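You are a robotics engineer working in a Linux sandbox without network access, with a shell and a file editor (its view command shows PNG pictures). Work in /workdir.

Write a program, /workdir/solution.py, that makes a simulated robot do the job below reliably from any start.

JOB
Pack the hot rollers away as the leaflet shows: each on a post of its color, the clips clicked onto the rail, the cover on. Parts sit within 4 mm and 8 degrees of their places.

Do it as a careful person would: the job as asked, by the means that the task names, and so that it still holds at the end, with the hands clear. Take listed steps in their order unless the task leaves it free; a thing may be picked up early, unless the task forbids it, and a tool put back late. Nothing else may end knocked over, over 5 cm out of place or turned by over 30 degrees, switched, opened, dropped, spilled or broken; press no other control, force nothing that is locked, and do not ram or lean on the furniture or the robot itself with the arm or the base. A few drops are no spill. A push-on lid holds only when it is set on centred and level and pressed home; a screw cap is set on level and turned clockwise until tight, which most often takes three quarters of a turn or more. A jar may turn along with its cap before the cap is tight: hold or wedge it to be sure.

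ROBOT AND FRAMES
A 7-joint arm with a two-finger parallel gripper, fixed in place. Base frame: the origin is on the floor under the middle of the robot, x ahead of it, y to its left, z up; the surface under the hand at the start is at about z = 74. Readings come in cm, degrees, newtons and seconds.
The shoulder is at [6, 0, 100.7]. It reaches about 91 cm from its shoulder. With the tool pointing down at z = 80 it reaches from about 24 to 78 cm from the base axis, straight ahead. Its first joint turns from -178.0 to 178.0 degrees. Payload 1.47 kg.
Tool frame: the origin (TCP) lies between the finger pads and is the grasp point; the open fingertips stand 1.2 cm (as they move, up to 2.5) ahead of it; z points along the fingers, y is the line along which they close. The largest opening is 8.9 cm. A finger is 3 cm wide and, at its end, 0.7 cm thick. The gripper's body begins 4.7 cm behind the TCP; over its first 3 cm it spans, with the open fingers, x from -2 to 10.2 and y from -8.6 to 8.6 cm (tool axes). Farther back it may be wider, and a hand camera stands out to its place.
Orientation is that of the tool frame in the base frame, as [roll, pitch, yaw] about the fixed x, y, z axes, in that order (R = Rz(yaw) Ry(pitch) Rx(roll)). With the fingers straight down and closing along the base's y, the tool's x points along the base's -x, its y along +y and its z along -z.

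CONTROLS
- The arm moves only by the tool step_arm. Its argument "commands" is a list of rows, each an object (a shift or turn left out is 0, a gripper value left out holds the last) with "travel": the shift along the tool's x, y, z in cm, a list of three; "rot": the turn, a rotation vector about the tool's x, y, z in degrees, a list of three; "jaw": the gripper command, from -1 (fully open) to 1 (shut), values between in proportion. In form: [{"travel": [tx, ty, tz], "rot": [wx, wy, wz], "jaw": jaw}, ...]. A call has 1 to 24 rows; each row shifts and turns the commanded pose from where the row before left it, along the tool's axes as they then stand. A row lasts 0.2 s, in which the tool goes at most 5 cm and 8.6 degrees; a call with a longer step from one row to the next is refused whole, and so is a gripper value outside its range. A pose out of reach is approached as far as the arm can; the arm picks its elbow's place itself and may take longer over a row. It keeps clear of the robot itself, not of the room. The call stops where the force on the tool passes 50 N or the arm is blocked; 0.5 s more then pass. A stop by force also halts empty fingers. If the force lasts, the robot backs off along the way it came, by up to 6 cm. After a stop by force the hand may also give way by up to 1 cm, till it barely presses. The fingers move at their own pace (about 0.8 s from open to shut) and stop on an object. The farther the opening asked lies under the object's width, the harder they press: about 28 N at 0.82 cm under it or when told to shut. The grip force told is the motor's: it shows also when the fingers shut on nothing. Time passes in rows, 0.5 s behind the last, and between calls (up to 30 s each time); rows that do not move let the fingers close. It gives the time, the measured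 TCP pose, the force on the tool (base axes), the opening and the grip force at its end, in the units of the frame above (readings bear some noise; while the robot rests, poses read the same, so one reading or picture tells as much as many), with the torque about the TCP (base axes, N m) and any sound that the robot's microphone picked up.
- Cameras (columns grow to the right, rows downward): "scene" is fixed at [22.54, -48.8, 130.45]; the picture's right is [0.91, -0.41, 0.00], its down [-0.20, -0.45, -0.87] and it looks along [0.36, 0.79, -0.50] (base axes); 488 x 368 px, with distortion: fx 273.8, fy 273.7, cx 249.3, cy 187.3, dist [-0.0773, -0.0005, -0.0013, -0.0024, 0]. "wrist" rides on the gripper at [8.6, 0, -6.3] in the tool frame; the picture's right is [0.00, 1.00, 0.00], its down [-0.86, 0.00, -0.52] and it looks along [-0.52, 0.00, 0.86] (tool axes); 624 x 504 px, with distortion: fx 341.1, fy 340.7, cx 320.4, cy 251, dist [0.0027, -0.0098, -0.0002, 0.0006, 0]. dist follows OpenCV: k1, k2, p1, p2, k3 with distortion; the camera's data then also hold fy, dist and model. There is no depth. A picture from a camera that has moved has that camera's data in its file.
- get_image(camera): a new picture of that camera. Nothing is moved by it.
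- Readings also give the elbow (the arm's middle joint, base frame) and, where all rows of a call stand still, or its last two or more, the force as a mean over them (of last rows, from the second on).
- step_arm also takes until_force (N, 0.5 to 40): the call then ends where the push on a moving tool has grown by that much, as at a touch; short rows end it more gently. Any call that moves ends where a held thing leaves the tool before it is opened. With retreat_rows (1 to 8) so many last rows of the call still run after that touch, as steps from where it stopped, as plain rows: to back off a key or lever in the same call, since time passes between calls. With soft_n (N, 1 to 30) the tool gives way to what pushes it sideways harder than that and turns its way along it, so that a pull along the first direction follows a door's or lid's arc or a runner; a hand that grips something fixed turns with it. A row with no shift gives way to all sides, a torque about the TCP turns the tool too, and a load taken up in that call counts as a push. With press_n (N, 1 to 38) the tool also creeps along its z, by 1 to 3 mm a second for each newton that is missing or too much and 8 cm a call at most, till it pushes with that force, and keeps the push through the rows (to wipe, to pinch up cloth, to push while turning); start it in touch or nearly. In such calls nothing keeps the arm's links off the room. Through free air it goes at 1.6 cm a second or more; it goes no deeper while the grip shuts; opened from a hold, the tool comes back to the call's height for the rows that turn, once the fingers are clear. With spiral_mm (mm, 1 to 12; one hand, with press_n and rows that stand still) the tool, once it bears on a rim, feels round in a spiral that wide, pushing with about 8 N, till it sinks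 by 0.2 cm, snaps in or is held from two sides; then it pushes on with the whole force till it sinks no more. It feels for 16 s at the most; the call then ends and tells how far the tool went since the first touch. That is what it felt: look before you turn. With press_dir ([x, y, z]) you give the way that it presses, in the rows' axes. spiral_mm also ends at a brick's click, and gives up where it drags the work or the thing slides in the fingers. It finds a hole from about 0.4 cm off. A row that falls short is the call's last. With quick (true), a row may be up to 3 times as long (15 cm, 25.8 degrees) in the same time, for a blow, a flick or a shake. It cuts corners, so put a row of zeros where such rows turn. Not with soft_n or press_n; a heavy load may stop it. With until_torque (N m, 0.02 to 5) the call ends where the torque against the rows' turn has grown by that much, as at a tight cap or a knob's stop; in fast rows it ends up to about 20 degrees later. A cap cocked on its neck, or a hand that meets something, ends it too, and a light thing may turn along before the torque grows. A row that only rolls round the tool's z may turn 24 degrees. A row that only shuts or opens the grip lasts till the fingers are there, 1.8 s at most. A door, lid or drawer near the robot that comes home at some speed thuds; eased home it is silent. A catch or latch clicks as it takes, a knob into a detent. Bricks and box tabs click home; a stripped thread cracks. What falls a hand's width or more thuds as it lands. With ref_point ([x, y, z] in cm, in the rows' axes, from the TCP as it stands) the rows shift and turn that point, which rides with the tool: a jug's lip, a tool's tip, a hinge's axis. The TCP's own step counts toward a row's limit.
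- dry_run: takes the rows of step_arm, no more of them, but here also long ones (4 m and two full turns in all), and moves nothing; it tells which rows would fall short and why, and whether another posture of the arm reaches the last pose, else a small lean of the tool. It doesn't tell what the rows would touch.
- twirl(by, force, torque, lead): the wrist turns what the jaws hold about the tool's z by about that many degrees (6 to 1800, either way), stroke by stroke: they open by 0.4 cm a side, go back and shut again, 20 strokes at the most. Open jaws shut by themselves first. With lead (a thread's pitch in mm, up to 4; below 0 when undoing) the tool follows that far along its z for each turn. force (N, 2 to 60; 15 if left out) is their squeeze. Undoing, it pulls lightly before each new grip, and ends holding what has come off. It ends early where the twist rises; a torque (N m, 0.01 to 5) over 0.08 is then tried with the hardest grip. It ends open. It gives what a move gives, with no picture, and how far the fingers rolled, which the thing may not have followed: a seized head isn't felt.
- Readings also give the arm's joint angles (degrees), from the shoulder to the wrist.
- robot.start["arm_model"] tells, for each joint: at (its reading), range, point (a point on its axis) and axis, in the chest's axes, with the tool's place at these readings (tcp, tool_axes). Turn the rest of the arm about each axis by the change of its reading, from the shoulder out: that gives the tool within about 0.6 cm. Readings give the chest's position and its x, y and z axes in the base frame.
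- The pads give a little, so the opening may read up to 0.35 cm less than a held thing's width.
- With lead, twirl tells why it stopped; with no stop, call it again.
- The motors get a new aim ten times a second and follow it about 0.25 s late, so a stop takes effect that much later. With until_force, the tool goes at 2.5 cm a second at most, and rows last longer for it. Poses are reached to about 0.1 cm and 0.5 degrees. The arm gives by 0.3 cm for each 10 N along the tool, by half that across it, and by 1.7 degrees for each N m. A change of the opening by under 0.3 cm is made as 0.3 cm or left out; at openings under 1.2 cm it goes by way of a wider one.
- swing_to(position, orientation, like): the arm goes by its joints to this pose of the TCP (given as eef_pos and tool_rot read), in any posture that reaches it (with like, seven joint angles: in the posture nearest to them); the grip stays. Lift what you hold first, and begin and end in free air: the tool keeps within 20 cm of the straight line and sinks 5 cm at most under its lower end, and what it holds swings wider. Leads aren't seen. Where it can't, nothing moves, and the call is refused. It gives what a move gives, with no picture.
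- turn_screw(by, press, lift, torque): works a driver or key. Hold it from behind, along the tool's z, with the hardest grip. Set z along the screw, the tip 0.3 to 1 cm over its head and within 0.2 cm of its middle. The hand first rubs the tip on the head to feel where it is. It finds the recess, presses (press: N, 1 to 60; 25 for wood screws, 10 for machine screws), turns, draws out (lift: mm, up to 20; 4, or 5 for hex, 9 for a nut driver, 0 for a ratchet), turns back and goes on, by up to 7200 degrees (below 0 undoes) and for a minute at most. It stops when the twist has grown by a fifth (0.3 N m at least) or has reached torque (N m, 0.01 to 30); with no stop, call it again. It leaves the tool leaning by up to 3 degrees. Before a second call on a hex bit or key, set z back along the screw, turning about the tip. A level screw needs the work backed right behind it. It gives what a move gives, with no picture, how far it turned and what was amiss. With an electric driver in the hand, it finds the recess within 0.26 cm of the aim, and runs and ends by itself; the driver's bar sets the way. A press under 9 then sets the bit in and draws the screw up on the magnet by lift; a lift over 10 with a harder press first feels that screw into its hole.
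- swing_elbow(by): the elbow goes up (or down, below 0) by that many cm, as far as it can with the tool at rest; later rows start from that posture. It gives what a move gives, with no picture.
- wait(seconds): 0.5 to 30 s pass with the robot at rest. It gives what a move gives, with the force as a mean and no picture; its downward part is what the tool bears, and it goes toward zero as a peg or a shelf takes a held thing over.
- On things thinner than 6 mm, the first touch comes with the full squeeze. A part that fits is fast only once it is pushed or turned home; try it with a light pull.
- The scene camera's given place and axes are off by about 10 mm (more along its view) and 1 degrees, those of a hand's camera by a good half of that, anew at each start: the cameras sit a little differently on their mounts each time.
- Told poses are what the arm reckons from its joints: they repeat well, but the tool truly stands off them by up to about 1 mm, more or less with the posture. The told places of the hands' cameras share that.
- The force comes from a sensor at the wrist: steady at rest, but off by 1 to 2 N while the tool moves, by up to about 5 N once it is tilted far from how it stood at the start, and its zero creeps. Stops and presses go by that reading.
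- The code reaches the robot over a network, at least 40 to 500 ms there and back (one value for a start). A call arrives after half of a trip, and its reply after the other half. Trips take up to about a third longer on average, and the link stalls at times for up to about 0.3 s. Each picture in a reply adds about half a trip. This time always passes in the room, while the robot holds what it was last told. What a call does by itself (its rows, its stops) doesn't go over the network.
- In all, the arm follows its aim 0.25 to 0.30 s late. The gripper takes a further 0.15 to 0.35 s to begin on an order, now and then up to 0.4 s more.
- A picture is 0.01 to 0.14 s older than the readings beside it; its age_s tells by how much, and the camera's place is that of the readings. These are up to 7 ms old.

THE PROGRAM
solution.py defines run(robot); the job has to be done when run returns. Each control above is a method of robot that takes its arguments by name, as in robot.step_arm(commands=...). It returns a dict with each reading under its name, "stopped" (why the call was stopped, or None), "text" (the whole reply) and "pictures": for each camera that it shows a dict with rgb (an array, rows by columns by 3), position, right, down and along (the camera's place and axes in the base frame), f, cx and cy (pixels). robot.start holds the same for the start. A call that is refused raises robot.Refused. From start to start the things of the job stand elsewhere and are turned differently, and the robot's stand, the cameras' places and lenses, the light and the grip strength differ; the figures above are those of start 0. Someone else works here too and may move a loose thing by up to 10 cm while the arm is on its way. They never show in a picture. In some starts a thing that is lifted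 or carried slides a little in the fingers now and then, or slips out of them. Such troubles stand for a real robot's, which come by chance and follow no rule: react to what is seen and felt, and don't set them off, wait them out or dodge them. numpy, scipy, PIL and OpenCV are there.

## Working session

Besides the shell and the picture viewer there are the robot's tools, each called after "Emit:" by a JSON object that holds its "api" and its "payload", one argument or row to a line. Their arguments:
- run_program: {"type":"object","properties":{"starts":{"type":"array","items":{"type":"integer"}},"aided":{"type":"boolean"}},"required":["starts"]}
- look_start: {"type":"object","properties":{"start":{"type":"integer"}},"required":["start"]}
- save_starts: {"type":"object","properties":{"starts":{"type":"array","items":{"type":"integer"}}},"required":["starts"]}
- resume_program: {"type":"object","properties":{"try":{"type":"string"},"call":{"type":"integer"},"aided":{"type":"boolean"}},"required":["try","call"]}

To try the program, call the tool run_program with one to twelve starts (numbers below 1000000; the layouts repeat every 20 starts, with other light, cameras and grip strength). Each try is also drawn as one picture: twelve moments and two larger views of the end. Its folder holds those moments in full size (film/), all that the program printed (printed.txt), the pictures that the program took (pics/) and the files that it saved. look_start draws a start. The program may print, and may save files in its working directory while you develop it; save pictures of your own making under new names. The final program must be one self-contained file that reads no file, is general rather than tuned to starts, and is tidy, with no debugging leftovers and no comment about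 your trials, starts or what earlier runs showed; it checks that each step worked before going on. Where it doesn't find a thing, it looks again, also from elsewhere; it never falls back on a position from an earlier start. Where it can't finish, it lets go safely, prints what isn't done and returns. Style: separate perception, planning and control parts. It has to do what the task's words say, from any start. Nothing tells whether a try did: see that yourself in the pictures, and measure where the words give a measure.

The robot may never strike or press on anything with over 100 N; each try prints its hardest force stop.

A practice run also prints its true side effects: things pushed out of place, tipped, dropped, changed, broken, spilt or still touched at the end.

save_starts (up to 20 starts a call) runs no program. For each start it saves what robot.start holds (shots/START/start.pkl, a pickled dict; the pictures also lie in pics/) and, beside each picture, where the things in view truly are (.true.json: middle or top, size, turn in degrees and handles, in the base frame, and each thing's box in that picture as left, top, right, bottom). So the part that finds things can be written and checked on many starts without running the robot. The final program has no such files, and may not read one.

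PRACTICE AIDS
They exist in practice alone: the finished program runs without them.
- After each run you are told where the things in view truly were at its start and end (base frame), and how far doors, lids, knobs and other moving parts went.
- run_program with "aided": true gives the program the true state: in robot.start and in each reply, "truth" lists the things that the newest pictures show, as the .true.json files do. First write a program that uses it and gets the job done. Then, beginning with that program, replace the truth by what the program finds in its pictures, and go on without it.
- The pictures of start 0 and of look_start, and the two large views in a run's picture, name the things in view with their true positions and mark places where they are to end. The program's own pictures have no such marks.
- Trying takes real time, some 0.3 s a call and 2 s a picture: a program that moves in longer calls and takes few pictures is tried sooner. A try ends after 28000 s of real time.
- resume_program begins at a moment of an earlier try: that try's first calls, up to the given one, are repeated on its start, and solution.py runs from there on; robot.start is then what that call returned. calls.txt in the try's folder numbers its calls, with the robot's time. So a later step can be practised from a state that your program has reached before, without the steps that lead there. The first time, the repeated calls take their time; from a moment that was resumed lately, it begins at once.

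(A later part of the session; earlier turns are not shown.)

Emit:
{"api": "run_program", "payload": {
  "starts": [113,117,118,119,100,101,103,106]
}}

```text
start 113: the program ran to its end; ended at 1249 s after 668 calls; force stops 0; side effects: none; picture: runs/016_start113/film.png
truly, at the start (base frame, cm): large purple roller middle [71.2, 10.6, 78.0], turned 171.0 degrees; large purple roller middle [50.5, 23.8, 78.0], turned 68.0 degrees; medium teal roller middle [48.3, 7.0, 78.0], turned -104.0 degrees; medium teal roller middle [54.0, 2.4, 78.0], turned -56.0 degrees; small pink roller middle [70.1, 4.2, 78.0], turned -43.0 degrees; small pink roller middle [43.8, 41.1, 78.0], turned 50.0 degrees; small pink roller middle [59.9, 8.6, 78.0], turned -123.0 degrees; clear cover middle [55.1, 71.2, 79.8], turned -93.0 degrees; claw clip middle [41.5, 45.5, 75.8], turned 153.0 degrees; claw clip middle [40.1, 35.0, 75.8], turned -137.0 degrees; claw clip middle [37.3, 21.4, 75.2], turned 180.0 degrees; claw clip middle [71.8, 15.8, 75.8], turned 109.0 degrees; claw clip middle [41.5, 13.5, 75.8], turned 116.0 degrees; claw clip middle [43.2, 2.4, 75.8], turned -83.0 degrees; claw clip middle [68.0, 26.6, 75.8], turned -109.0 degrees; roller heater middle [59.0, 41.0, 79.1], turned -90.0 degrees
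truly, at the end (base frame, cm): large purple roller middle [64.0, 48.4, 81.6], turned 171.0 degrees; large purple roller middle [64.0, 42.2, 81.6], turned 6.0 degrees; medium teal roller middle [64.1, 33.6, 81.6], turned -76.0 degrees; medium teal roller middle [58.6, 33.6, 81.6], turned -22.0 degrees; small pink roller middle [58.3, 43.8, 81.6], turned 1.0 degrees; small pink roller middle [58.5, 48.8, 81.6], turned -18.0 degrees; small pink roller middle [58.3, 38.8, 81.6], turned -90.0 degrees; clear cover middle [59.1, 41.0, 83.4], turned -90.0 degrees; claw clip middle [53.4, 32.6, 80.7], turned 90.0 degrees; claw clip middle [53.4, 35.4, 80.7], turned 91.0 degrees; claw clip middle [53.4, 41.0, 80.7], turned 90.0 degrees; claw clip middle [53.4, 46.6, 80.7], turned 90.0 degrees; claw clip middle [53.4, 38.2, 80.7], turned 91.0 degrees; claw clip middle [53.4, 43.8, 80.7], turned 90.0 degrees; claw clip middle [53.4, 49.4, 80.7], turned -89.0 degrees; roller heater middle [59.0, 41.0, 79.1], turned -90.0 degrees
truly, parts that move: red mailer left inner wall turns from 90 (shut) to 0 (open) degrees: 0 at the start, 0 to 0 on the way, 0 at the end
purple roller: the fingers closed to 0.0 cm; looking again
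The rollers and clips are packed and the cover is on.

start 117: the program ran to its end; ended at 1144 s after 621 calls; force stops 0; side effects: none; picture: runs/016_start117/film.png
truly, at the start (base frame, cm): large purple roller middle [36.9, -38.5, 78.0], turned 122.0 degrees; large purple roller middle [34.5, -52.9, 78.0], turned 94.0 degrees; medium teal roller middle [50.9, -47.8, 78.0], turned 123.0 degrees; medium teal roller middle [42.7, -57.5, 78.0], turned 4.0 degrees; small pink roller middle [50.8, -61.7, 75.1], turned -9.0 degrees; small pink roller middle [43.7, -52.3, 78.0], turned -156.0 degrees; small pink roller middle [45.1, -40.0, 78.0], turned 147.0 degrees; clear cover middle [35.7, 11.1, 79.8], turned -153.0 degrees; claw clip middle [29.5, -33.5, 75.8], turned -149.0 degrees; claw clip middle [59.9, -46.9, 75.8], turned 98.0 degrees; claw clip middle [29.7, -25.7, 75.8], turned 108.0 degrees; claw clip middle [27.8, -15.1, 75.8], turned -132.0 degrees; claw clip middle [25.3, -41.6, 75.8], turned -172.0 degrees; claw clip middle [37.7, -59.4, 75.3], turned -57.0 degrees; claw clip middle [24.7, -38.0, 75.8], turned 149.0 degrees; roller heater middle [44.0, -19.0, 79.1], turned -90.0 degrees
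truly, at the end (base frame, cm): large purple roller middle [49.1, -17.8, 81.6], turned 154.0 degrees; large purple roller middle [49.1, -11.6, 81.6], turned 139.0 degrees; medium teal roller middle [49.1, -26.4, 81.6], turned 135.0 degrees; medium teal roller middle [43.7, -26.4, 81.6], turned 14.0 degrees; small pink roller middle [43.5, -11.3, 81.6], turned 79.0 degrees; small pink roller middle [43.4, -16.1, 81.6], turned -129.0 degrees; small pink roller middle [43.4, -21.3, 81.6], turned 163.0 degrees; clear cover middle [44.1, -18.9, 83.4], turned 90.0 degrees; claw clip middle [38.4, -16.2, 80.7], turned -90.0 degrees; claw clip middle [38.4, -21.8, 80.7], turned -89.0 degrees; claw clip middle [38.4, -19.0, 80.7], turned -90.0 degrees; claw clip middle [38.4, -27.4, 80.7], turned -89.0 degrees; claw clip middle [38.4, -10.6, 80.7], turned -89.0 degrees; claw clip middle [38.4, -24.6, 80.7], turned -90.0 degrees; claw clip middle [38.4, -13.4, 80.7], turned -89.0 degrees; roller heater middle [44.0, -19.0, 79.1], turned -90.0 degrees
truly, parts that move: red mailer left inner wall turns from 90 (shut) to 0 (open) degrees: 0 at the start, 0 to 0 on the way, 0 at the end
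The rollers and clips are packed and the cover is on.

start 118: the program ran to its end; ended at 1287 s after 756 calls; force stops 0; side effects: none; picture: runs/016_start118/film.png
truly, at the start (base frame, cm): large purple roller middle [54.3, 40.4, 78.0], turned 74.0 degrees; large purple roller middle [56.0, 46.7, 78.0], turned -61.0 degrees; medium teal roller middle [43.1, 52.6, 78.0], turned 171.0 degrees; medium teal roller middle [57.0, 33.1, 78.0], turned -50.0 degrees; small pink roller middle [52.4, 53.8, 78.0], turned 137.0 degrees; small pink roller middle [57.6, 52.7, 78.0], turned 165.0 degrees; small pink roller middle [49.9, 64.1, 78.0], turned -77.0 degrees; clear cover middle [-13.1, 40.1, 79.8], turned -5.0 degrees; claw clip middle [34.0, 44.3, 75.8], turned 133.0 degrees; claw clip middle [20.1, 33.1, 75.8], turned -136.0 degrees; claw clip middle [13.7, 34.9, 75.8], turned 16.0 degrees; claw clip middle [57.4, 60.3, 75.8], turned 48.0 degrees; claw clip middle [31.4, 27.3, 75.2], turned -76.0 degrees; claw clip middle [41.3, 29.3, 75.8], turned -105.0 degrees; claw clip middle [38.9, 42.8, 75.8], turned -171.0 degrees; roller heater middle [19.0, 49.0, 79.1], turned 0.0 degrees
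truly, at the end (base frame, cm): large purple roller middle [17.8, 53.9, 81.6], turned 119.0 degrees; large purple roller middle [11.6, 54.1, 81.6], turned -29.0 degrees; medium teal roller middle [26.4, 54.0, 81.6], turned -177.0 degrees; medium teal roller middle [26.5, 48.6, 81.6], turned -20.0 degrees; small pink roller middle [16.1, 48.4, 81.6], turned 171.0 degrees; small pink roller middle [11.2, 48.4, 81.6], turned 104.0 degrees; small pink roller middle [21.2, 48.5, 81.6], turned 68.0 degrees; clear cover middle [19.1, 49.1, 83.4], turned 0.0 degrees; claw clip middle [24.6, 43.4, 80.7], turned 0.0 degrees; claw clip middle [19.0, 43.4, 80.7], turned 0.0 degrees; claw clip middle [16.2, 43.4, 80.7], turned -1.0 degrees; claw clip middle [13.4, 43.4, 80.7], turned 0.0 degrees; claw clip middle [10.6, 43.4, 80.7], turned 0.0 degrees; claw clip middle [21.8, 43.4, 80.7], turned 180.0 degrees; claw clip middle [27.4, 43.4, 80.7], turned 0.0 degrees; roller heater middle [19.0, 49.0, 79.1], turned 0.0 degrees
purple roller: it is no longer where it was; looking again
cover: the fingers met something on the way down; looking again
cover: the fingers met something on the way down; looking again
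cover: the fingers met something on the way down; looking again
cover: the fingers met something on the way down; looking again
cover: there is no free way to it; looking again
cover: there is no free way to it; looking again
The rollers and clips are packed and the cover is on.

start 119: the program ran to its end; ended at 1432 s after 769 calls; force stops 0; side effects: none; picture: runs/016_start119/film.png
truly, at the start (base frame, cm): large purple roller middle [42.9, 20.0, 78.0], turned -157.0 degrees; large purple roller middle [60.3, 15.5, 78.0], turned 156.0 degrees; medium teal roller middle [75.5, 15.0, 78.0], turned -70.0 degrees; medium teal roller middle [52.8, 5.7, 78.0], turned -80.0 degrees; small pink roller middle [51.7, 23.3, 78.0], turned -72.0 degrees; small pink roller middle [58.5, 3.9, 78.0], turned -84.0 degrees; small pink roller middle [47.7, 0.7, 77.1], turned 82.0 degrees; clear cover middle [48.0, 66.6, 79.8], turned -179.0 degrees; claw clip middle [43.6, 52.0, 75.8], turned 127.0 degrees; claw clip middle [46.2, 6.7, 75.8], turned -166.0 degrees; claw clip middle [41.9, 0.6, 75.3], turned -90.0 degrees; claw clip middle [43.2, 34.2, 75.8], turned -91.0 degrees; claw clip middle [67.4, 2.2, 75.8], turned -96.0 degrees; claw clip middle [60.2, 23.5, 75.8], turned 107.0 degrees; claw clip middle [73.8, 7.9, 75.8], turned -172.0 degrees
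truly, at the end (base frame, cm): large purple roller middle [64.0, 42.3, 81.6], turned -148.0 degrees; large purple roller middle [64.1, 48.4, 81.6], turned 96.0 degrees; medium teal roller middle [64.1, 33.6, 81.6], turned -37.0 degrees; medium teal roller middle [58.6, 33.7, 81.6], turned -49.0 degrees; small pink roller middle [58.5, 38.8, 81.6], turned -57.0 degrees; small pink roller middle [58.5, 43.8, 81.6], turned -38.0 degrees; small pink roller middle [58.4, 48.9, 81.6], turned 126.0 degrees; clear cover middle [59.0, 41.0, 83.4], turned -90.0 degrees; claw clip middle [53.4, 38.2, 80.7], turned 90.0 degrees; claw clip middle [53.4, 41.0, 80.7], turned -90.0 degrees; claw clip middle [53.4, 43.8, 80.7], turned -89.0 degrees; claw clip middle [53.4, 32.6, 80.7], turned 90.0 degrees; claw clip middle [53.4, 46.6, 80.7], turned -89.0 degrees; claw clip middle [53.4, 35.4, 80.7], turned 90.0 degrees; claw clip middle [53.4, 49.4, 80.7], turned -90.0 degrees; roller heater middle [59.0, 41.0, 79.1], turned -90.0 degrees
truly, parts that move: red mailer left inner wall turns from 90 (shut) to 0 (open) degrees: 0 at the start, 0 to 0 on the way, 0 at the end
pink roller: it has slipped out; looking again
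The rollers and clips are packed and the cover is on.

start 100: the program ran to its end; ended at 1257 s after 611 calls; force stops 0; side effects: none; picture: runs/016_start100/film.png
truly, at the start (base frame, cm): large purple roller middle [68.7, 2.6, 78.0], turned -112.0 degrees; large purple roller middle [44.7, 11.6, 78.0], turned -42.0 degrees; medium teal roller middle [59.8, -6.6, 75.4], turned 0.0 degrees; medium teal roller middle [59.7, 13.5, 78.0], turned 48.0 degrees; small pink roller middle [34.9, 9.9, 78.0], turned 155.0 degrees; small pink roller middle [67.4, 12.3, 78.0], turned -180.0 degrees; small pink roller middle [53.1, 17.8, 78.0], turned -150.0 degrees; clear cover middle [47.2, 67.0, 79.8], turned 42.0 degrees; claw clip middle [33.4, 33.3, 75.6], turned 180.0 degrees; claw clip middle [37.5, 30.1, 75.8], turned 20.0 degrees; claw clip middle [49.1, -4.3, 75.4], turned -112.0 degrees; claw clip middle [49.0, 1.0, 75.8], turned -19.0 degrees; claw clip middle [61.7, 4.9, 75.8], turned -108.0 degrees; claw clip middle [32.7, 15.1, 75.3], turned 180.0 degrees; claw clip middle [38.2, 22.9, 75.8], turned 149.0 degrees
truly, at the end (base frame, cm): large purple roller middle [59.1, 43.4, 81.6], turned -78.0 degrees; large purple roller middle [59.1, 37.2, 81.6], turned -12.0 degrees; medium teal roller middle [59.0, 28.6, 81.6], turned 172.0 degrees; medium teal roller middle [53.6, 28.7, 81.6], turned 68.0 degrees; small pink roller middle [53.3, 43.8, 81.6], turned 174.0 degrees; small pink roller middle [53.4, 38.9, 81.6], turned -153.0 degrees; small pink roller middle [53.5, 33.8, 81.6], turned -133.0 degrees; clear cover middle [54.1, 36.0, 83.4], turned -90.0 degrees; claw clip middle [48.4, 33.2, 80.7], turned 91.0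 degrees; claw clip middle [48.4, 38.8, 80.7], turned -90.0 degrees; claw clip middle [48.4, 41.6, 80.7], turned 90.0 degrees; claw clip middle [48.4, 44.4, 80.7], turned -90.0 degrees; claw clip middle [48.4, 30.4, 80.7], turned -89.0 degrees; claw clip middle [48.4, 27.6, 80.7], turned 90.0 degrees; claw clip middle [48.4, 36.0, 80.7], turned -90.0 degrees; roller heater middle [54.0, 36.0, 79.1], turned -90.0 degrees
truly, parts that move: red mailer left inner wall turns from 90 (shut) to 0 (open) degrees: 0 at the start, 0 to 0 on the way, 0 at the end
The rollers and clips are packed and the cover is on.

start 101: the program ran to its end; ended at 1424 s after 720 calls; force stops 0; side effects: none; picture: runs/016_start101/film.png
truly, at the start (base frame, cm): large purple roller middle [72.8, 3.8, 78.0], turned -121.0 degrees; large purple roller middle [43.9, 12.3, 78.0], turned 85.0 degrees; medium teal roller middle [61.0, 14.9, 78.0], turned -179.0 degrees; medium teal roller middle [65.7, -4.7, 78.0], turned 33.0 degrees; small pink roller middle [40.6, 6.0, 78.0], turned -86.0 degrees; small pink roller middle [59.4, 0.8, 78.0], turned 109.0 degrees; small pink roller middle [55.1, 12.6, 78.0], turned -110.0 degrees; clear cover middle [57.4, 63.8, 79.8], turned 74.0 degrees; claw clip middle [43.7, 28.2, 75.8], turned -157.0 degrees; claw clip middle [46.3, 47.5, 75.8], turned -169.0 degrees; claw clip middle [51.2, -6.1, 75.8], turned -177.0 degrees; claw clip middle [37.8, 30.2, 75.4], turned -138.0 degrees; claw clip middle [43.3, 18.9, 75.8], turned -144.0 degrees; claw clip middle [42.2, -4.6, 75.8], turned 2.0 degrees; claw clip middle [56.0, -7.9, 75.8], turned -81.0 degrees; roller heater middle [59.0, 31.0, 79.1], turned -90.0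 degrees
truly, at the end (base frame, cm): large purple roller middle [63.9, 32.3, 81.6], turned -91.0 degrees; large purple roller middle [63.9, 38.4, 81.6], turned 102.0 degrees; medium teal roller middle [64.0, 23.5, 81.6], turned -180.0 degrees; medium teal roller middle [58.6, 23.6, 81.6], turned 67.0 degrees; small pink roller middle [58.3, 28.8, 81.6], turned -56.0 degrees; small pink roller middle [58.4, 38.8, 81.6], turned 142.0 degrees; small pink roller middle [58.4, 33.7, 81.6], turned -92.0 degrees; clear cover middle [59.1, 31.0, 83.4], turned 90.0 degrees; claw clip middle [53.4, 31.0, 80.7], turned 90.0 degrees; claw clip middle [53.4, 28.2, 80.7], turned 90.0 degrees; claw clip middle [53.4, 36.6, 80.7], turned 90.0 degrees; claw clip middle [53.4, 33.8, 80.7], turned -90.0 degrees; claw clip middle [53.4, 22.6, 80.7], turned 90.0 degrees; claw clip middle [53.4, 25.4, 80.7], turned -89.0 degrees; claw clip middle [53.4, 39.4, 80.7], turned -90.0 degrees; roller heater middle [59.0, 31.0, 79.1], turned -90.0 degrees
pink roller: it has slipped out; looking again
clip: it has slipped out; looking again
The rollers and clips are packed and the cover is on.

start 103: the program ran to its end; ended at 1196 s after 700 calls; force stops 0; side effects: none; picture: runs/016_start103/film.png
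truly, at the start (base frame, cm): large purple roller middle [39.0, 42.6, 78.0], turned 160.0 degrees; large purple roller middle [44.0, 8.0, 78.0], turned 64.0 degrees; medium teal roller middle [63.3, 3.5, 75.4], turned 7.0 degrees; medium teal roller middle [64.1, 17.4, 78.0], turned 79.0 degrees; small pink roller middle [49.3, 7.4, 78.0], turned -12.0 degrees; small pink roller middle [70.6, 21.1, 78.0], turned -10.0 degrees; small pink roller middle [66.8, 9.1, 78.0], turned 32.0 degrees; clear cover middle [42.0, 70.6, 79.8], turned -92.0 degrees; claw clip middle [36.7, 49.8, 75.8], turned 150.0 degrees; claw clip middle [36.1, 31.4, 75.8], turned 166.0 degrees; claw clip middle [54.9, 11.7, 75.8], turned -74.0 degrees; claw clip middle [44.7, 31.4, 75.8], turned 34.0 degrees; claw clip middle [57.0, 23.8, 75.8], turned -153.0 degrees; claw clip middle [34.9, 11.8, 75.8], turned 121.0 degrees; claw clip middle [37.6, 36.1, 75.8], turned -92.0 degrees; red mailer left inner wall middle [58.3, -32.3, 74.1], turned to 0.0 degrees (shut 90.0, open 0.0)
truly, at the end (base frame, cm): large purple roller middle [58.9, 47.3, 81.6], turned -157.0 degrees; large purple roller middle [58.9, 53.4, 81.6], turned 102.0 degrees; medium teal roller middle [58.9, 38.7, 81.6], turned 175.0 degrees; medium teal roller middle [53.6, 38.5, 81.6], turned 107.0 degrees; small pink roller middle [53.2, 48.8, 81.6], turned 18.0 degrees; small pink roller middle [53.4, 53.8, 81.6], turned 18.0 degrees; small pink roller middle [53.3, 43.8, 81.6], turned 63.0 degrees; clear cover middle [53.9, 46.1, 83.4], turned -90.0 degrees; claw clip middle [48.4, 37.6, 80.7], turned 90.0 degrees; claw clip middle [48.3, 51.6, 80.7], turned -90.0 degrees; claw clip middle [48.4, 40.4, 80.7],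 turned 90.0 degrees; claw clip middle [48.3, 54.4, 80.7], turned -90.0 degrees; claw clip middle [48.3, 46.0, 80.7], turned -90.0 degrees; claw clip middle [48.3, 43.2, 80.7], turned 90.0 degrees; claw clip middle [48.3, 48.8, 80.7], turned -90.0 degrees; roller heater middle [53.9, 46.0, 79.1], turned -90.0 degrees
truly, parts that move: red mailer left inner wall turns from 90 (shut) to 0 (open) degrees: 0 at the start, 0 to 0 on the way, 0 at the end
clip: the fingers met something on the way down; looking again
cover: the fingers closed to 0.0 cm; looking again
The rollers and clips are packed and the cover is on.

start 106: the program ran to its end; ended at 1200 s after 613 calls; force stops 0; side effects: none; picture: runs/016_start106/film.png
truly, at the start (base frame, cm): large purple roller middle [56.4, 63.8, 78.0], turned -94.0 degrees; large purple roller middle [41.8, 40.4, 78.0], turned 30.0 degrees; medium teal roller middle [42.2, 46.7, 78.0], turned 61.0 degrees; medium teal roller middle [29.8, 29.1, 78.0], turned -65.0 degrees; small pink roller middle [61.3, 59.5, 78.0], turned 108.0 degrees; small pink roller middle [24.0, 30.0, 78.0], turned 2.0 degrees; small pink roller middle [49.1, 57.4, 78.0], turned 28.0 degrees; clear cover middle [-6.2, 47.6, 79.8], turned 11.0 degrees; claw clip middle [9.1, 33.8, 75.8], turned -37.0 degrees; claw clip middle [61.2, 45.4, 75.8], turned -17.0 degrees; claw clip middle [15.6, 33.4, 75.8], turned -39.0 degrees; claw clip middle [38.5, 55.2, 75.8], turned 122.0 degrees; claw clip middle [37.7, 26.9, 75.1], turned -89.0 degrees; claw clip middle [56.3, 34.0, 75.8], turned -35.0 degrees; claw clip middle [62.2, 39.8, 75.8], turned -27.0 degrees; roller heater middle [24.0, 49.0, 79.1], turned 0.0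 degrees
truly, at the end (base frame, cm): large purple roller middle [16.6, 54.0, 81.6], turned 45.0 degrees; large purple roller middle [22.8, 54.0, 81.6], turned 61.0 degrees; medium teal roller middle [31.4, 54.0, 81.6], turned 82.0 degrees; medium teal roller middle [31.4, 48.7, 81.6], turned -52.0 degrees; small pink roller middle [26.3, 48.4, 81.6], turned -102.0 degrees; small pink roller middle [21.2, 48.4, 81.6], turned 19.0 degrees; small pink roller middle [16.2, 48.5, 81.6], turned -9.0 degrees; clear cover middle [24.1, 49.1, 83.4], turned 0.0 degrees; claw clip middle [18.4, 43.4, 80.7], turned 0.0 degrees; claw clip middle [26.8, 43.4, 80.7], turned 0.0 degrees; claw clip middle [29.6, 43.4, 80.7], turned -179.0 degrees; claw clip middle [21.2, 43.4, 80.7], turned 0.0 degrees; claw clip middle [32.4, 43.4, 80.7], turned 0.0 degrees; claw clip middle [15.6, 43.4, 80.7], turned 0.0 degrees; claw clip middle [24.0, 43.4, 80.7], turned 0.0 degrees; roller heater middle [24.0, 49.0, 79.1], turned 0.0 degrees
The rollers and clips are packed and the cover is on.
```

```bash
cd /workdir; ls runs/016_start118; wc -l runs/016_start118/calls.txt; tail -130 runs/016_start118/calls.txt | cut -c1-220
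```

```text
calls.txt
film
film.png
pics
printed.txt
solution.py
724 runs/016_start118/calls.txt
595 1076.8 s get_image
596 1080.5 s step_arm
597 1082.0 s step_arm
598 1083.8 s step_arm
599 1085.9 s swing_to
600 1086.0 s get_image
601 1086.9 s step_arm
602 1090.1 s step_arm
603 1092.4 s step_arm
604 1094.5 s step_arm
605 1097.8 s step_arm
606 1099.1 s step_arm
607 1100.9 s step_arm
608 1101.0 s get_image
609 1102.9 s step_arm
610 1104.2 s swing_to
611 1104.3 s get_image
612 1107.6 s swing_to
613 1110.8 s swing_to
614 1110.9 s get_image
615 1114.0 s swing_to
616 1114.1 s get_image
617 1116.5 s swing_to
618 1116.6 s get_image
619 1120.2 s swing_to
620 1120.2 s get_image
621 1123.2 s swing_to
622 1126.1 s swing_to
623 1126.2 s get_image
624 1127.5 s step_arm
625 1128.6 s step_arm
626 1129.6 s step_arm
627 1131.4 s step_arm
628 1133.2 s step_arm
629 1133.3 s get_image
630 1135.4 s step_arm
631 1137.0 s step_arm
632 1139.0 s swing_to
633 1140.7 s swing_to
634 1140.8 s get_image
635 1143.8 s swing_to
636 1143.9 s get_image
637 1147.8 s swing_to
638 1147.8 s get_image
639 1149.6 s step_arm
640 1151.3 s step_arm
641 1152.8 s step_arm
642 1154.9 s step_arm
643 1156.3 s step_arm
644 1156.4 s get_image
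645 1158.5 s step_arm
646 1160.4 s step_arm
647 1162.0 s swing_to
648 1163.4 s swing_to
649 1163.5 s get_image
650 1166.6 s swing_to
651 1166.7 s get_image
652 1170.0 s swing_to
653 1173.0 s swing_to
654 1173.1 s get_image
655 1175.1 s step_arm
656 1176.5 s step_arm
657 1177.9 s step_arm
658 1180.0 s step_arm
659 1181.6 s step_arm
660 1181.7 s get_image
661 1183.8 s step_arm
662 1185.5 s step_arm
663 1187.2 s swing_to
664 1187.3 s get_image
665 1189.9 s swing_to
666 1190.0 s get_image
667 1193.6 s swing_to
668 1193.7 s get_image
669 1195.3 s step_arm
670 1196.6 s step_arm
671 1197.8 s step_arm
672 1199.7 s step_arm
673 1201.4 s step_arm
674 1201.5 s get_image
675 1203.6 s step_arm
676 1205.2 s step_arm
677 1207.5 s swing_to
678 1207.6 s get_image
679 1210.7 s swing_to
680 1210.8 s get_image
681 1214.6 s swing_to
682 1214.7 s get_image
683 1217.5 s step_arm
684 1218.9 s step_arm
685 1221.0 s swing_to
686 1222.4 s swing_to
687 1222.4 s get_image
688 1226.8 s swing_to
689 1226.9 s get_image
690 1230.2 s swing_to
691 1230.3 s get_image
692 1232.1 s step_arm
693 1233.5 s step_arm
694 1235.0 s step_arm
695 1236.4 s step_arm
696 1238.0 s swing_to
697 1238.1 s get_image
698 1241.1 s swing_to
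699 1241.2 s get_image
700 1243.9 s swing_to
701 1247.4 s swing_to
702 1247.5 s get_image
703 1249.3 s swing_to
704 1251.0 s step_arm
705 1251.0 s get_image
706 1254.8 s step_arm
707 1256.2 s step_arm
708 1257.8 s step_arm
709 1259.7 s swing_to
710 1260.7 s swing_to
711 1260.7 s get_image
712 1261.7 s step_arm
713 1266.1 s step_arm
714 1268.9 s step_arm
715 1270.1 s step_arm
716 1272.3 s step_arm
717 1274.2 s step_arm
718 1275.6 s swing_to
719 1275.7 s get_image
720 1279.4 s swing_to
721 1282.9 s swing_to
722 1283.0 s get_image
723 1286.4 s swing_to
724 1286.5 s get_image
```

View /workdir/runs/016_start118/film.png

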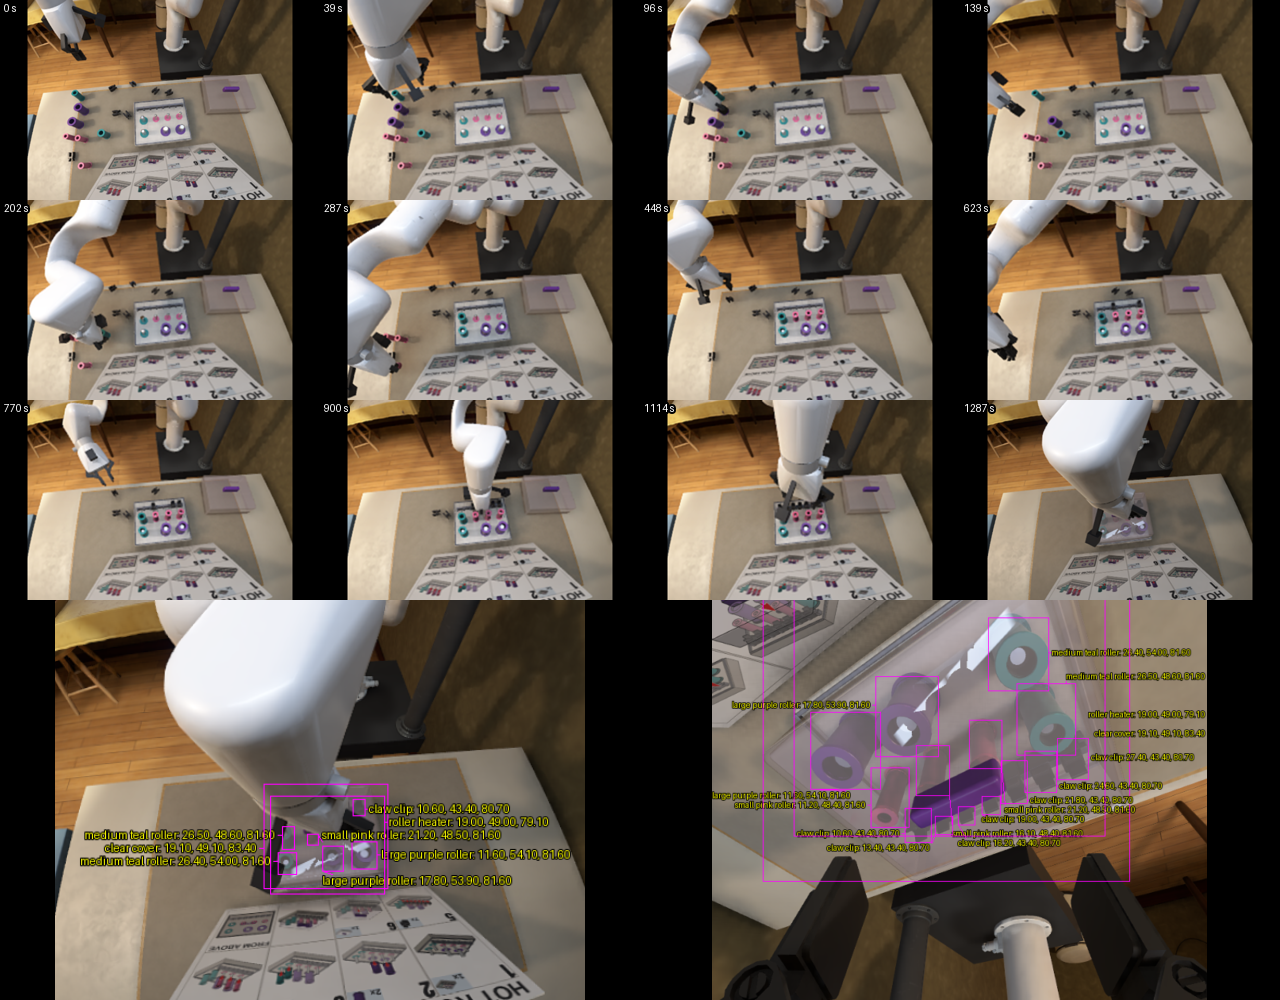

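```bash
cd /workdir; cat dev/dbg.py; cat dev/cover_only.py; cat dev/lg.sh; grep -n -i "mast\|itself\|own" runs/015_start44/log.txt | cut -c1-330 | head -20
```

```text
# ---- debug wrapper (development only) ----
import pickle as _pk, time as _tm, traceback as _tb, os as _os
np.set_printoptions(suppress=True, precision=2, linewidth=200)
_LOG = open('log.txt', 'w'); _S = dict(n=0, calls=0, truth=[], job=None, clock=0, t0=_tm.time(), rec=0)
_os.makedirs('d', exist_ok=True)
def _log(*a):
    if _tm.process_time() > 1200: raise SystemError('cpu watchdog')
    print('[%d %.0fs]' % (_S['calls'], _S['clock']), *a, file=_LOG, flush=True)
_NAMES = {'purple roller': 'large purple roller', 'teal roller': 'medium teal roller', 'pink roller': 'small pink roller', 'clip': 'claw clip', 'cover': 'clear cover'}
def _desc(kind, pose, truth=None):
    p = pose((0, 0, -3.65)) if kind is COVER else pose.p
    s = '%s %s tilt%.0f' % (kind.name[:6], p, angle(pose.R[:, 2], Z))
    c = [t for t in (truth or _S['truth']) if t['name'] == _NAMES[kind.name]]
    if c:
        t = min(c, key=lambda t: np.linalg.norm(p - t['centre'])); s += ' err%s T%s' % (p - t['centre'], t['tilt'])
    return s
class _Robot:
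    def __init__(s, r): s._r = r; s.start = r.start; s.Refused = r.Refused
    def __getattr__(s, name):
        f = getattr(s._r, name)
        def g(**k):
            _S['calls'] += 1
            if _S['calls'] > 1900 or _tm.time() - _S['t0'] > 3300: raise SystemError('watchdog')
            try: r = f(**k)
            except s.Refused as e: _S['refused'] = _S['calls']; _log('REFUSED', name, e, k if name != 'swing_to' else (np.round(k['position']), np.round(k['like']), 'from', _S['job'].arm.pose.p, _S['job'].arm.joints.round())); raise
            if name == 'get_image':
                if 'truth' in r: _S['truth'] = r['truth']
                _S['n'] += 1; sh = r['pictures'][k['camera']]; sh['_n'] = _S['n']
                _pk.dump((dict(sh, rgb=cv2.imencode('.png', np.ascontiguousarray(sh['rgb']))[1]), r.get('truth')), open('d/p%03d.pkl' % _S['n'], 'wb'))
            else:
                _S['clock'] = r['clock']
                extra = {a: b for a, b in r.items() if a in ('heard', 'stops so far') or 'reach' in a}
                if name == 'step_arm' and (_S.get('refused', -9) > _S['calls'] - 5 or k.get('until_force') or k.get('press_n') or 'jaw' in k['commands'][0]) or r['stopped'] or extra:
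                    _log('   ', name, k.get('until_force', ''), np.array(r['eef_pos']), 'F', np.array(r['force']), 'w', r['width'], (r['stopped'] or '')[:17 if not k.get('press_n') else 300], extra or '', r['text'][:600] if k.get('press_n') else '')
                if name == 'swing_to':
                    dq = np.abs(np.array(r['joint angles']) - k['like'])
                    if dq.max() > 15: _log('    posture off', np.round(k['like']), np.round(r['joint angles']))
            return r
        return g
def _P(p): return (p.R, p.p)
def _snap(tag, pictures, **more):
    j = _S['job']; sc = j.scene; _S['rec'] += 1
    d = dict(tag=tag, pics=[(p.n, p.state) for p in pictures], mount=_P(j.mount), joints=j.arm.joints, tool=_P(j.arm.pose), opening=j.arm.opening, **more)
    if sc: d.update(bench=_P(sc.bench), heater=_P(sc.heater), loose=[(t.kind.name, _P(t.pose)) for t in sc.loose], packed=[(k.name, n, _P(p)) for (k, n), p in sc.packed.items()])
    _pk.dump(d, open('d/r%03d_%s.pkl' % (_S['rec'], tag), 'wb')); return 'r%03d' % _S['rec']
def _wrap(owner, name, before=None, after=None):
    f = getattr(owner, name) if owner else globals()[name]
    def g(*a, **k):
        b = before(*a, **k) if before else None; t = _tm.process_time()
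        r = f(*a, **k)
        if after: after(r, b, _tm.process_time() - t, *a, **k)
        return r
    setattr(owner, name, g) if owner else globals().__setitem__(name, g)
def _look(r, b, dt, j, past_load=False):
    r.n = _S['n']; r.truth = _S['truth']; r.state = (_P(j.arm.pose), j.arm.opening, (j.load.kind.name, _P(j.load.hold)) if j.load else None)
_wrap(Job, 'look', after=_look)
_wrap(None, 'calibrate', lambda ps: _snap('cal', ps), lambda r, b, dt, ps: _log(b, 'calibrate', r and (r[0].p, Pose().rotation_to(r[0]), r[1].p, np.degrees(np.arctan2(r[1].R[1, 0], r[1].R[0, 0])).round(2)), '%.1fs' % dt))
def _scan(r, b, dt, sc, ps, low, high):
    truth = [t for p in ps for t in p.truth]; new = [t for t in sc.loose if t not in b[1]]; gone = [t for t in b[1] if t not in sc.loose]
    _log(b[0], 'scan %.1fs' % dt, 'loose', [sum(t.kind is k for t in sc.loose) for k in LEAFLET_ORDER], 'gone', [_desc(t.kind, t.pose) for t in gone])
    for t in new: _log('      new', _desc(t.kind, t.pose, truth))
_wrap(None, 'scan', lambda sc, ps, low, high: (_snap('scan', ps, low=low, high=high), list(sc.loose)), _scan)
_wrap(None, 'refine_mount', after=lambda r, b, dt, *a: _log('refine', r[0].p, Pose().rotation_to(r[0]), r[1].p, np.degrees(np.arctan2(r[1].R[1, 0], r[1].R[0, 0])).round(2)))
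_wrap(Job, 'inspect', after=lambda r, b, dt, j, t: _log('inspect', bool(r), _desc(t.kind, t.pose)))
def _transfer(r, b, dt, pl, t, joints, aims=None):
    if pl is _S['job'].planner: _log(b, 'transfer %.1fs' % dt, r and ('aim', r[1], 'w', r[0].grip.width, 'lean', round(angle(r[0].grip.pose.R[:, 2], -Z)), 'tilt', round(tilt_of(r[0].hover.pose)), 'open', r[0].opening, r[0].hover.joints.round()))
_wrap(Planner, 'transfer', lambda pl, t, *a, **k: pl is _S['job'].planner and _snap('plan', [], thing=pl.scene.loose.index(t)), _transfer)
def _held(r, b, dt, kind, hold, tool, pic):
    _log(b, 'held p%d %.2f n%d' % (pic.n, r.score, r.count), 'moved', r.pose.p - hold.p, hold.R @ hold.rotation_to(r.pose), _desc(kind, tool @ r.pose), '%.1fs' % dt)
_wrap(None, 'fit_held', lambda kind, hold, tool, pic: _snap('held', [pic], kind=kind.name, hold=_P(hold)), _held)
_wrap(None, 'fit_heater', after=lambda r, b, dt, sc, ps, *a, **k: _log('  heater p%d %.2f n%d' % (ps[-1].n, r.score, r.count), r.pose.p, np.degrees(np.arctan2(r.pose.R[1, 0], r.pose.R[0, 0])).round(2)))
_fit_edges = fit_edges
def fit_edges(*a, **k):
    _FITS.append(_fit_edges(*a, **k)); return _FITS[-1]
_FITS = []
_wrap(None, 'is_seated', lambda sc, k, s, ps: (_FITS.clear(), _snap('seated', ps, kind=k.name, seat=s))[1], lambda r, b, dt, sc, k, s, ps: _log(b, 'seated', r, s, '%.2f n%d' % (_FITS[0].score, _FITS[0].count), (_FITS[-1].pose if k is COVER else sc.heater).local(_FITS[0].pose.p) - k.seats[s].p, _desc(k, _FITS[0].pose)))
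_wrap(None, 'locate', after=lambda r, b, dt, k, *a: _log('        locate', r and ('%.2f n%d' % (r.score, r.count), _desc(k, r.pose)), '%.1fs' % dt))
_wrap(Job, 'insert', lambda j, p, s: _log('insert seat', p.seat, 'shift', s, 'target', (p.pose @ j.load.hold.inverse()).p, 'tilt', round(tilt_of(p.hover.pose))), lambda r, b, dt, *a: _log('insert ->', r))
_wrap(Job, 'set_down', lambda j, p: _log('set down', _desc(j.load.kind, p.pose), 'target', (p.pose @ j.load.hold.inverse()).p, 'tilt', round(tilt_of(p.hover.pose))))
_wrap(Job, 'pick', lambda j, t, p, ps: _log(_snap('pick', ps, thing=j.scene.loose.index(t)), 'pick', (t.pose @ p.offset).p))
_wrap(Job, '__init__', lambda j, r: _S.update(job=j))
_wrap(Job, 'let_go', lambda j: _log('LET GO', _tb.format_exc().strip().split('\n')[-1]))
_wrap(None, 'refind_heater', lambda sc, ps: _snap('refind', ps), lambda r, b, dt, *a: _log(b, 'REFIND %.2f n%d' % (r.score, r.count), r.pose.p))
TIME_BUDGET = 2400
_run = run
def run(robot):
    _pk.dump({k: v for k, v in robot.start.items()}, open('d/start.pkl', 'wb'))
    try: _run(_Robot(robot))
    finally: _log('end: pictures', _S['n'], 'real %.0fs' % (_tm.time() - _S['t0']), 'cpu %.0fs' % _tm.process_time(), __import__('resource').getrusage(0).ru_maxrss // 1024, 'MB')

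def _cover_only(self):
    self.survey()
    rng = np.random.RandomState(int(abs(self.scene.heater.p[0] * 1000)))
    _S['rng'] = rng
    for round_ in range(6):
        self.pack(COVER)
        _log('ROUND DONE', round_)
        if self.arm.clock > 620: break
        pose = self.scene.heater @ self.scene.packed.pop((COVER, 0))
        self.scene.loose.append(Thing(COVER, pose))
        _S['drop'] = round_ == 2
Job.run = _cover_only
_insert = Job.insert
def _off_insert(self, place, shift):
    rng = _S['rng']
    if _S.pop('drop', False):
        off = rng.uniform(5, 11) * heading(rng.uniform(160, 380))
        _log('DROP', off)
        self.arm.slide(self.arm.pose.shifted(self.scene.heater.R @ off))
        self.arm.slide(self.arm.pose.shifted(-2 * Z))
        self.arm.open_to(4); self.arm.close(); self.check_hold()
    shift = shift + rng.uniform(0, 0.15) * heading(rng.rand() * 360)
    return _insert(self, place, shift)
Job.insert = _off_insert
#!/bin/bash
# lg.sh run from to : compact log between calls
awk -v a=${2:-0} -v b=${3:-9999} '{c=substr($1,2)+0; if(c>=a&&c<=b)print}' /workdir/runs/$1/log.txt | grep -v -e 'locate' -e 'heater p' -e "${4:-XXXX}" | cut -c1-${W:-190}
296:[228 434s] set down clip [35.78 32.62 76.69] tilt0 err[ 0.08  0.02 -7.41] T0 target [35.48 30.5  77.78] tilt 60
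340:[274 516s] set down clip [41.74 46.64 76.39] tilt78 err[-0.06 -0.16 -7.51] T78 target [41.72 46.88 79.27] tilt 0
362:[296 559s] set down clip [35.78 32.62 76.69] tilt0 err[-0.02 -0.08 -7.21] T1 target [37.01 30.73 77.94] tilt 60
409:[340 638s] set down clip [35.78 32.62 75.82] tilt90 err[ 0.08  0.02 -7.48] T90 target [35.75 32.54 78.47] tilt 0
427:[361 677s] set down clip [35.78 32.62 76.69] tilt0 err[-0.02  0.02 -7.51] T1 target [37.93 31.89 77.75] tilt 60
470:[403 754s] set down clip [39.78 32.63 76.69] tilt0 err[ 0.08  0.03 -7.51] T1 target [41.81 32.   77.61] tilt 60
513:[452 836s] set down clip [41.77 36.64 76.69] tilt0 err[-0.03  0.04 -7.61] T1 target [41.42 38.78 77.69] tilt 60
560:[499 920s] set down clip [41.77 36.64 75.82] tilt90 err[-0.03  0.04 -7.48] T90 target [41.84 36.64 78.84] tilt 0
582:[533 971s] set down clip [47.78 32.65 76.81] tilt9 err[-0.12 -0.05 -7.59] T7 target [47.51 30.7  78.16] tilt 53
619:[576 1050s] set down clip [41.77 36.64 75.82] tilt90 err[ 0.17 -0.06 -7.28] T90 target [41.98 36.52 77.81] tilt 0
639:[599 1092s] set down clip [47.78 32.65 76.69] tilt0 err[ 0.08 -0.05 -7.41] T0 target [48.27 30.53 77.87] tilt 60
687:[648 1178s] LET GO <run_path>.Mishap: the fingers met something on the way down
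```

```bash
cd /workdir; grep -h "REFUSED" runs/01[345]*/log.txt | cut -c1-330 | sed 's/^\[[0-9 s]*\]//' | sort | awk '{k=substr($0,1,150); c[k]++; e[k]=$0} END{for(k in c) print c[k], e[k]}' | sort -rn | head -12; grep -h "REFUSED" runs/01[345]*/log.txt | wc -l; W=330 dev/lg.sh 015_start44 632 680 | head -50
```

```text
1  REFUSED swing_to it found no way there; nothing moved (array([52., 17., 89.]), array([  -3.,   21.,    0.,  117.,   61.,   76., -137.]), 'from', array([40.14, 14.07, 85.54]), array([ 13.,  10.,  -1., 125.,  18.,  72.,  25.]))
1  REFUSED swing_to it found no way there; nothing moved (array([49., 23., 89.]), array([   5.,   28.,    0.,  105.,   52.,   86., -139.]), 'from', array([45.77, 21.19, 85.59]), array([ 19.,  22.,   0., 106.,  18.,  76.,  31.]))
1  REFUSED swing_to it found no way there; nothing moved (array([41., 39., 89.]), array([ 64.,  58.,   0.,  53., -35., 118., 141.]), 'from', array([48.98, 38.09, 89.54]), array([ 38.,  60.,   2.,  37.,   6., 113.,  15.]))
1  REFUSED swing_to it found no way there; nothing moved (array([41., 36., 89.]), array([  24.,   31.,    0.,  100.,   51.,   88., -137.]), 'from', array([41.3 , 29.67, 85.55]), array([ 30.,  24.,   2., 104.,  18.,  76.,  32.]))
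1  REFUSED swing_to it found no way there; nothing moved (array([11., 46., 89.]), array([ 99.,  -3.,   0., 146., -89.,  45., -48.]), 'from', array([29.06, 29.96, 85.83]), array([ 51., -16.,   5., 160., -71.,  22., 118.]))
1  REFUSED swing_to it found no way there; nothing moved (array([-22.,  47., 100.]), array([127.,  12.,   0.,  98., -16.,  69., -23.]), 'from', array([ -9.72,  50.95, 101.3 ]), array([ 96.,   5.,   8., 106.,   7.,  61.,  16.]))
1  REFUSED swing_to it found no way there; nothing moved (array([-21.,  45., 100.]), array([124.,  10.,   0., 100.,  -9.,  71., -82.]), 'from', array([ -9.72,  50.95, 101.3 ]), array([ 96.,   5.,   8., 106.,   7.,  61.,  16.]))
1  REFUSED swing_to it found no way there; nothing moved (array([-20.,  43., 100.]), array([126.,  -2.,   0., 117., -14.,  56., -53.]), 'from', array([ -9.72,  50.95, 101.3 ]), array([ 96.,   5.,   8., 106.,   7.,  61.,  16.]))
1  REFUSED swing_to it found no way there; nothing moved (array([-18.,  42., 100.]), array([ 123.,   -2.,    0.,  114.,   -8.,   63., -114.]), 'from', array([ -9.72,  50.95, 101.3 ]), array([ 96.,   5.,   8., 106.,   7.,  61.,  16.]))
1  REFUSED swing_to it found no way there; nothing moved (array([-15.,  42.,  97.]), array([128.,  -4.,   0., 125., -31.,  59.,  15.]), 'from', array([-7.56, 45.14, 98.49]), array([104.,  -6.,   0., 123.,   8.,  55.,  14.]))
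1  REFUSED swing_to it found no way there; nothing moved (array([-14.,  40.,  97.]), array([120.,  -0.,   0., 116.,  -8.,  70., -57.]), 'from', array([-11.25,  41.13,  96.81]), array([ 91.,   0.,  20., 115.,   2.,  71.,  32.]))
1  REFUSED swing_to it found no way there; nothing moved (array([-13.,  46.,  99.]), array([116.,   8.,   0., 104.,  -8.,  71., -61.]), 'from', array([-7.56, 45.14, 98.49]), array([104.,  -6.,   0., 123.,   8.,  55.,  14.]))
20
[636 1158s] r123 seated True 0 0.78 n177 [ 0.07 -0.13  0.03] purple [17.86 53.82 81.64] tilt2 err[-0.04 -0.18  0.04] T0
[636 1158s] r124 seated True 1 0.76 n197 [ 0.1  -0.07  0.08] purple [11.68 53.86 81.69] tilt3 err[ 0.08 -0.24  0.09] T180
[636 1158s] r125 seated True 0 0.75 n173 [-0.06  0.01 -0.04] teal r [26.32 53.95 81.58] tilt3 err[-0.18 -0.05 -0.02] T0
[636 1158s] r126 seated True 1 0.67 n189 [ 0.03 -0.05  0.01] teal r [26.43 48.48 81.63] tilt3 err[ 0.03 -0.12  0.03] T0
[636 1158s] r127 seated True 0 0.74 n204 [-0.03 -0.02 -0.14] pink r [21.17 48.35 81.48] tilt0 err[-0.03 -0.05 -0.12] T0
[636 1158s] r128 seated True 1 0.76 n204 [ 0.05 -0.03 -0.1 ] pink r [16.24 48.32 81.52] tilt1 err[-0.06 -0.08 -0.08] T0
[636 1158s] r129 seated True 2 0.79 n205 [ 0.11 -0.09  0.01] pink r [11.31 48.25 81.63] tilt2 err[ 0.11 -0.15  0.03] T0
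[636 1158s] r130 seated True 0 0.76 n401 [ 0.    0.06 -0.04] clip [10.61 43.36 80.67] tilt1 err[ 0.01 -0.04 -0.03] T0
[636 1158s] r131 seated True 1 0.69 n452 [ 0.02  0.06 -0.05] clip [13.43 43.37 80.67] tilt1 err[ 0.03 -0.03 -0.03] T0
[636 1158s] r132 seated True 2 0.71 n456 [-0.01  0.06 -0.05] clip [16.2  43.37 80.66] tilt0 err[-0.   -0.03 -0.04] T0
[636 1158s] r133 seated True 4 0.67 n452 [-0.03  0.05 -0.04] clip [21.78 43.37 80.68] tilt1 err[-0.02 -0.03 -0.02] T0
[636 1158s] r134 seated True 3 0.67 n457 [-0.01  0.04 -0.06] clip [18.99 43.36 80.66] tilt0 err[-0.01 -0.04 -0.04] T0
[636 1158s] r135 seated True 6 0.70 n444 [ 0.01  0.03 -0.06] clip [27.42 43.37 80.66] tilt1 err[ 0.02 -0.03 -0.04] T0
[636 1158s] r136 seated True 5 0.71 n419 [-0.02  0.05 -0.03] clip [24.59 43.39 80.68] tilt1 err[-0.01 -0.01 -0.02] T0
[642 1166s] REFUSED swing_to it found no way there; nothing moved (array([-14.,  40.,  97.]), array([120.,  -0.,   0., 116.,  -8.,  70., -57.]), 'from', array([-11.25,  41.13,  96.81]), array([ 91.,   0.,  20., 115.,   2.,  71.,  32.]))
[644 1170s] r137 scan 0.1s loose [0, 0, 0, 0, 1] gone []
[644 1170s] inspect True cover [-11.67  40.06  79.85] tilt0 err[ 0.03 -0.04  0.05] T0
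[644 1170s] r138 transfer 0.1s ('aim', 0, 'w', 1.5, 'lean', 0, 'tilt', 0, 'open', 3.5, array([114.,  -3.,   0., 128.,   0.,  55.,  10.]))
[644 1170s] r139 pick [-11.66  40.06  85.05]
[646 1175s]     step_arm  [-11.66  40.1   92.49] F [0.5 0.1 0.3] w 3.48   
[648 1178s]     step_arm 6 [-11.68  40.05  89.01] F [0.4 0.4 0.5] w 3.48  {'out of reach, approached as far as the arm can': "row 8 (row 8: the arm would meet the robot's body; short by 0.5 cm and 0.0 degrees)"} 
[648 1178s] LET GO <run_path>.Mishap: the fingers met something on the way down
[649 1180s]     step_arm  [-11.68  40.06  89.03] F [0.6 0.1 0.5] w 8.84   
[656 1190s] r140 scan 0.1s loose [0, 0, 0, 0, 1] gone []
[656 1190s] inspect True cover [-11.69  40.05  79.85] tilt0 err[ 0.01 -0.05  0.05] T0
[656 1190s] r141 transfer 0.0s ('aim', 0, 'w', 1.5, 'lean', 10, 'tilt', 10, 'open', 3.5, array([ 115.,  -10.,    0.,  138.,   -3.,   43., -167.]))
[656 1190s] r142 pick [-11.61  39.79  85.27]
[658 1195s]     step_arm  [-11.6   39.77  92.74] F [0.4 0.  0.1] w 3.48   
[660 1198s]     step_arm 6 [-11.6   39.73  85.23] F [ 0.4  0.3 -0.2] w 3.48   
[661 1200s]     step_arm  [-11.59  39.71  85.26] F [0.6 0.9 0.4] w 1.6   
[665 1205s] r143 held p176 0.80 n86 moved [ 0.12 -0.05 -0.02] [-0.  0. -0.] cover [18.94 48.95 91.39] tilt0 err[-0.16 -0.05  0.09] T0 0.0s
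[665 1205s] insert seat 0 shift [0. 0. 0.] target [18.81 49.02 88.8 ] tilt 10
[667 1210s]     step_arm 6 [18.74 49.04 89.35] F [ 0.5  0.1 -2. ] w 1.6   
[668 1213s]     step_arm 6 [18.74 49.05 88.86] F [ 0.2  0.  -1.6] w 1.6 stopped in row 11  
[669 1214s]     step_arm  [18.74 49.07 88.88] F [0.3 0.3 0.2] w 2.16   
[671 1219s]     step_arm  [18.83 48.97 96.71] F [0.4 0.2 0.1] w 8.88   
[678 1231s] r144 seated True 0 0.99 n256 [ 0.12  0.   -0.06] cover [19.1  49.07 83.38] tilt0 err[-0.   -0.03 -0.02] T0
[678 1231s] insert -> True
[678 1231s] end: pictures 179 real 1240s cpu 122s 381 MB
```

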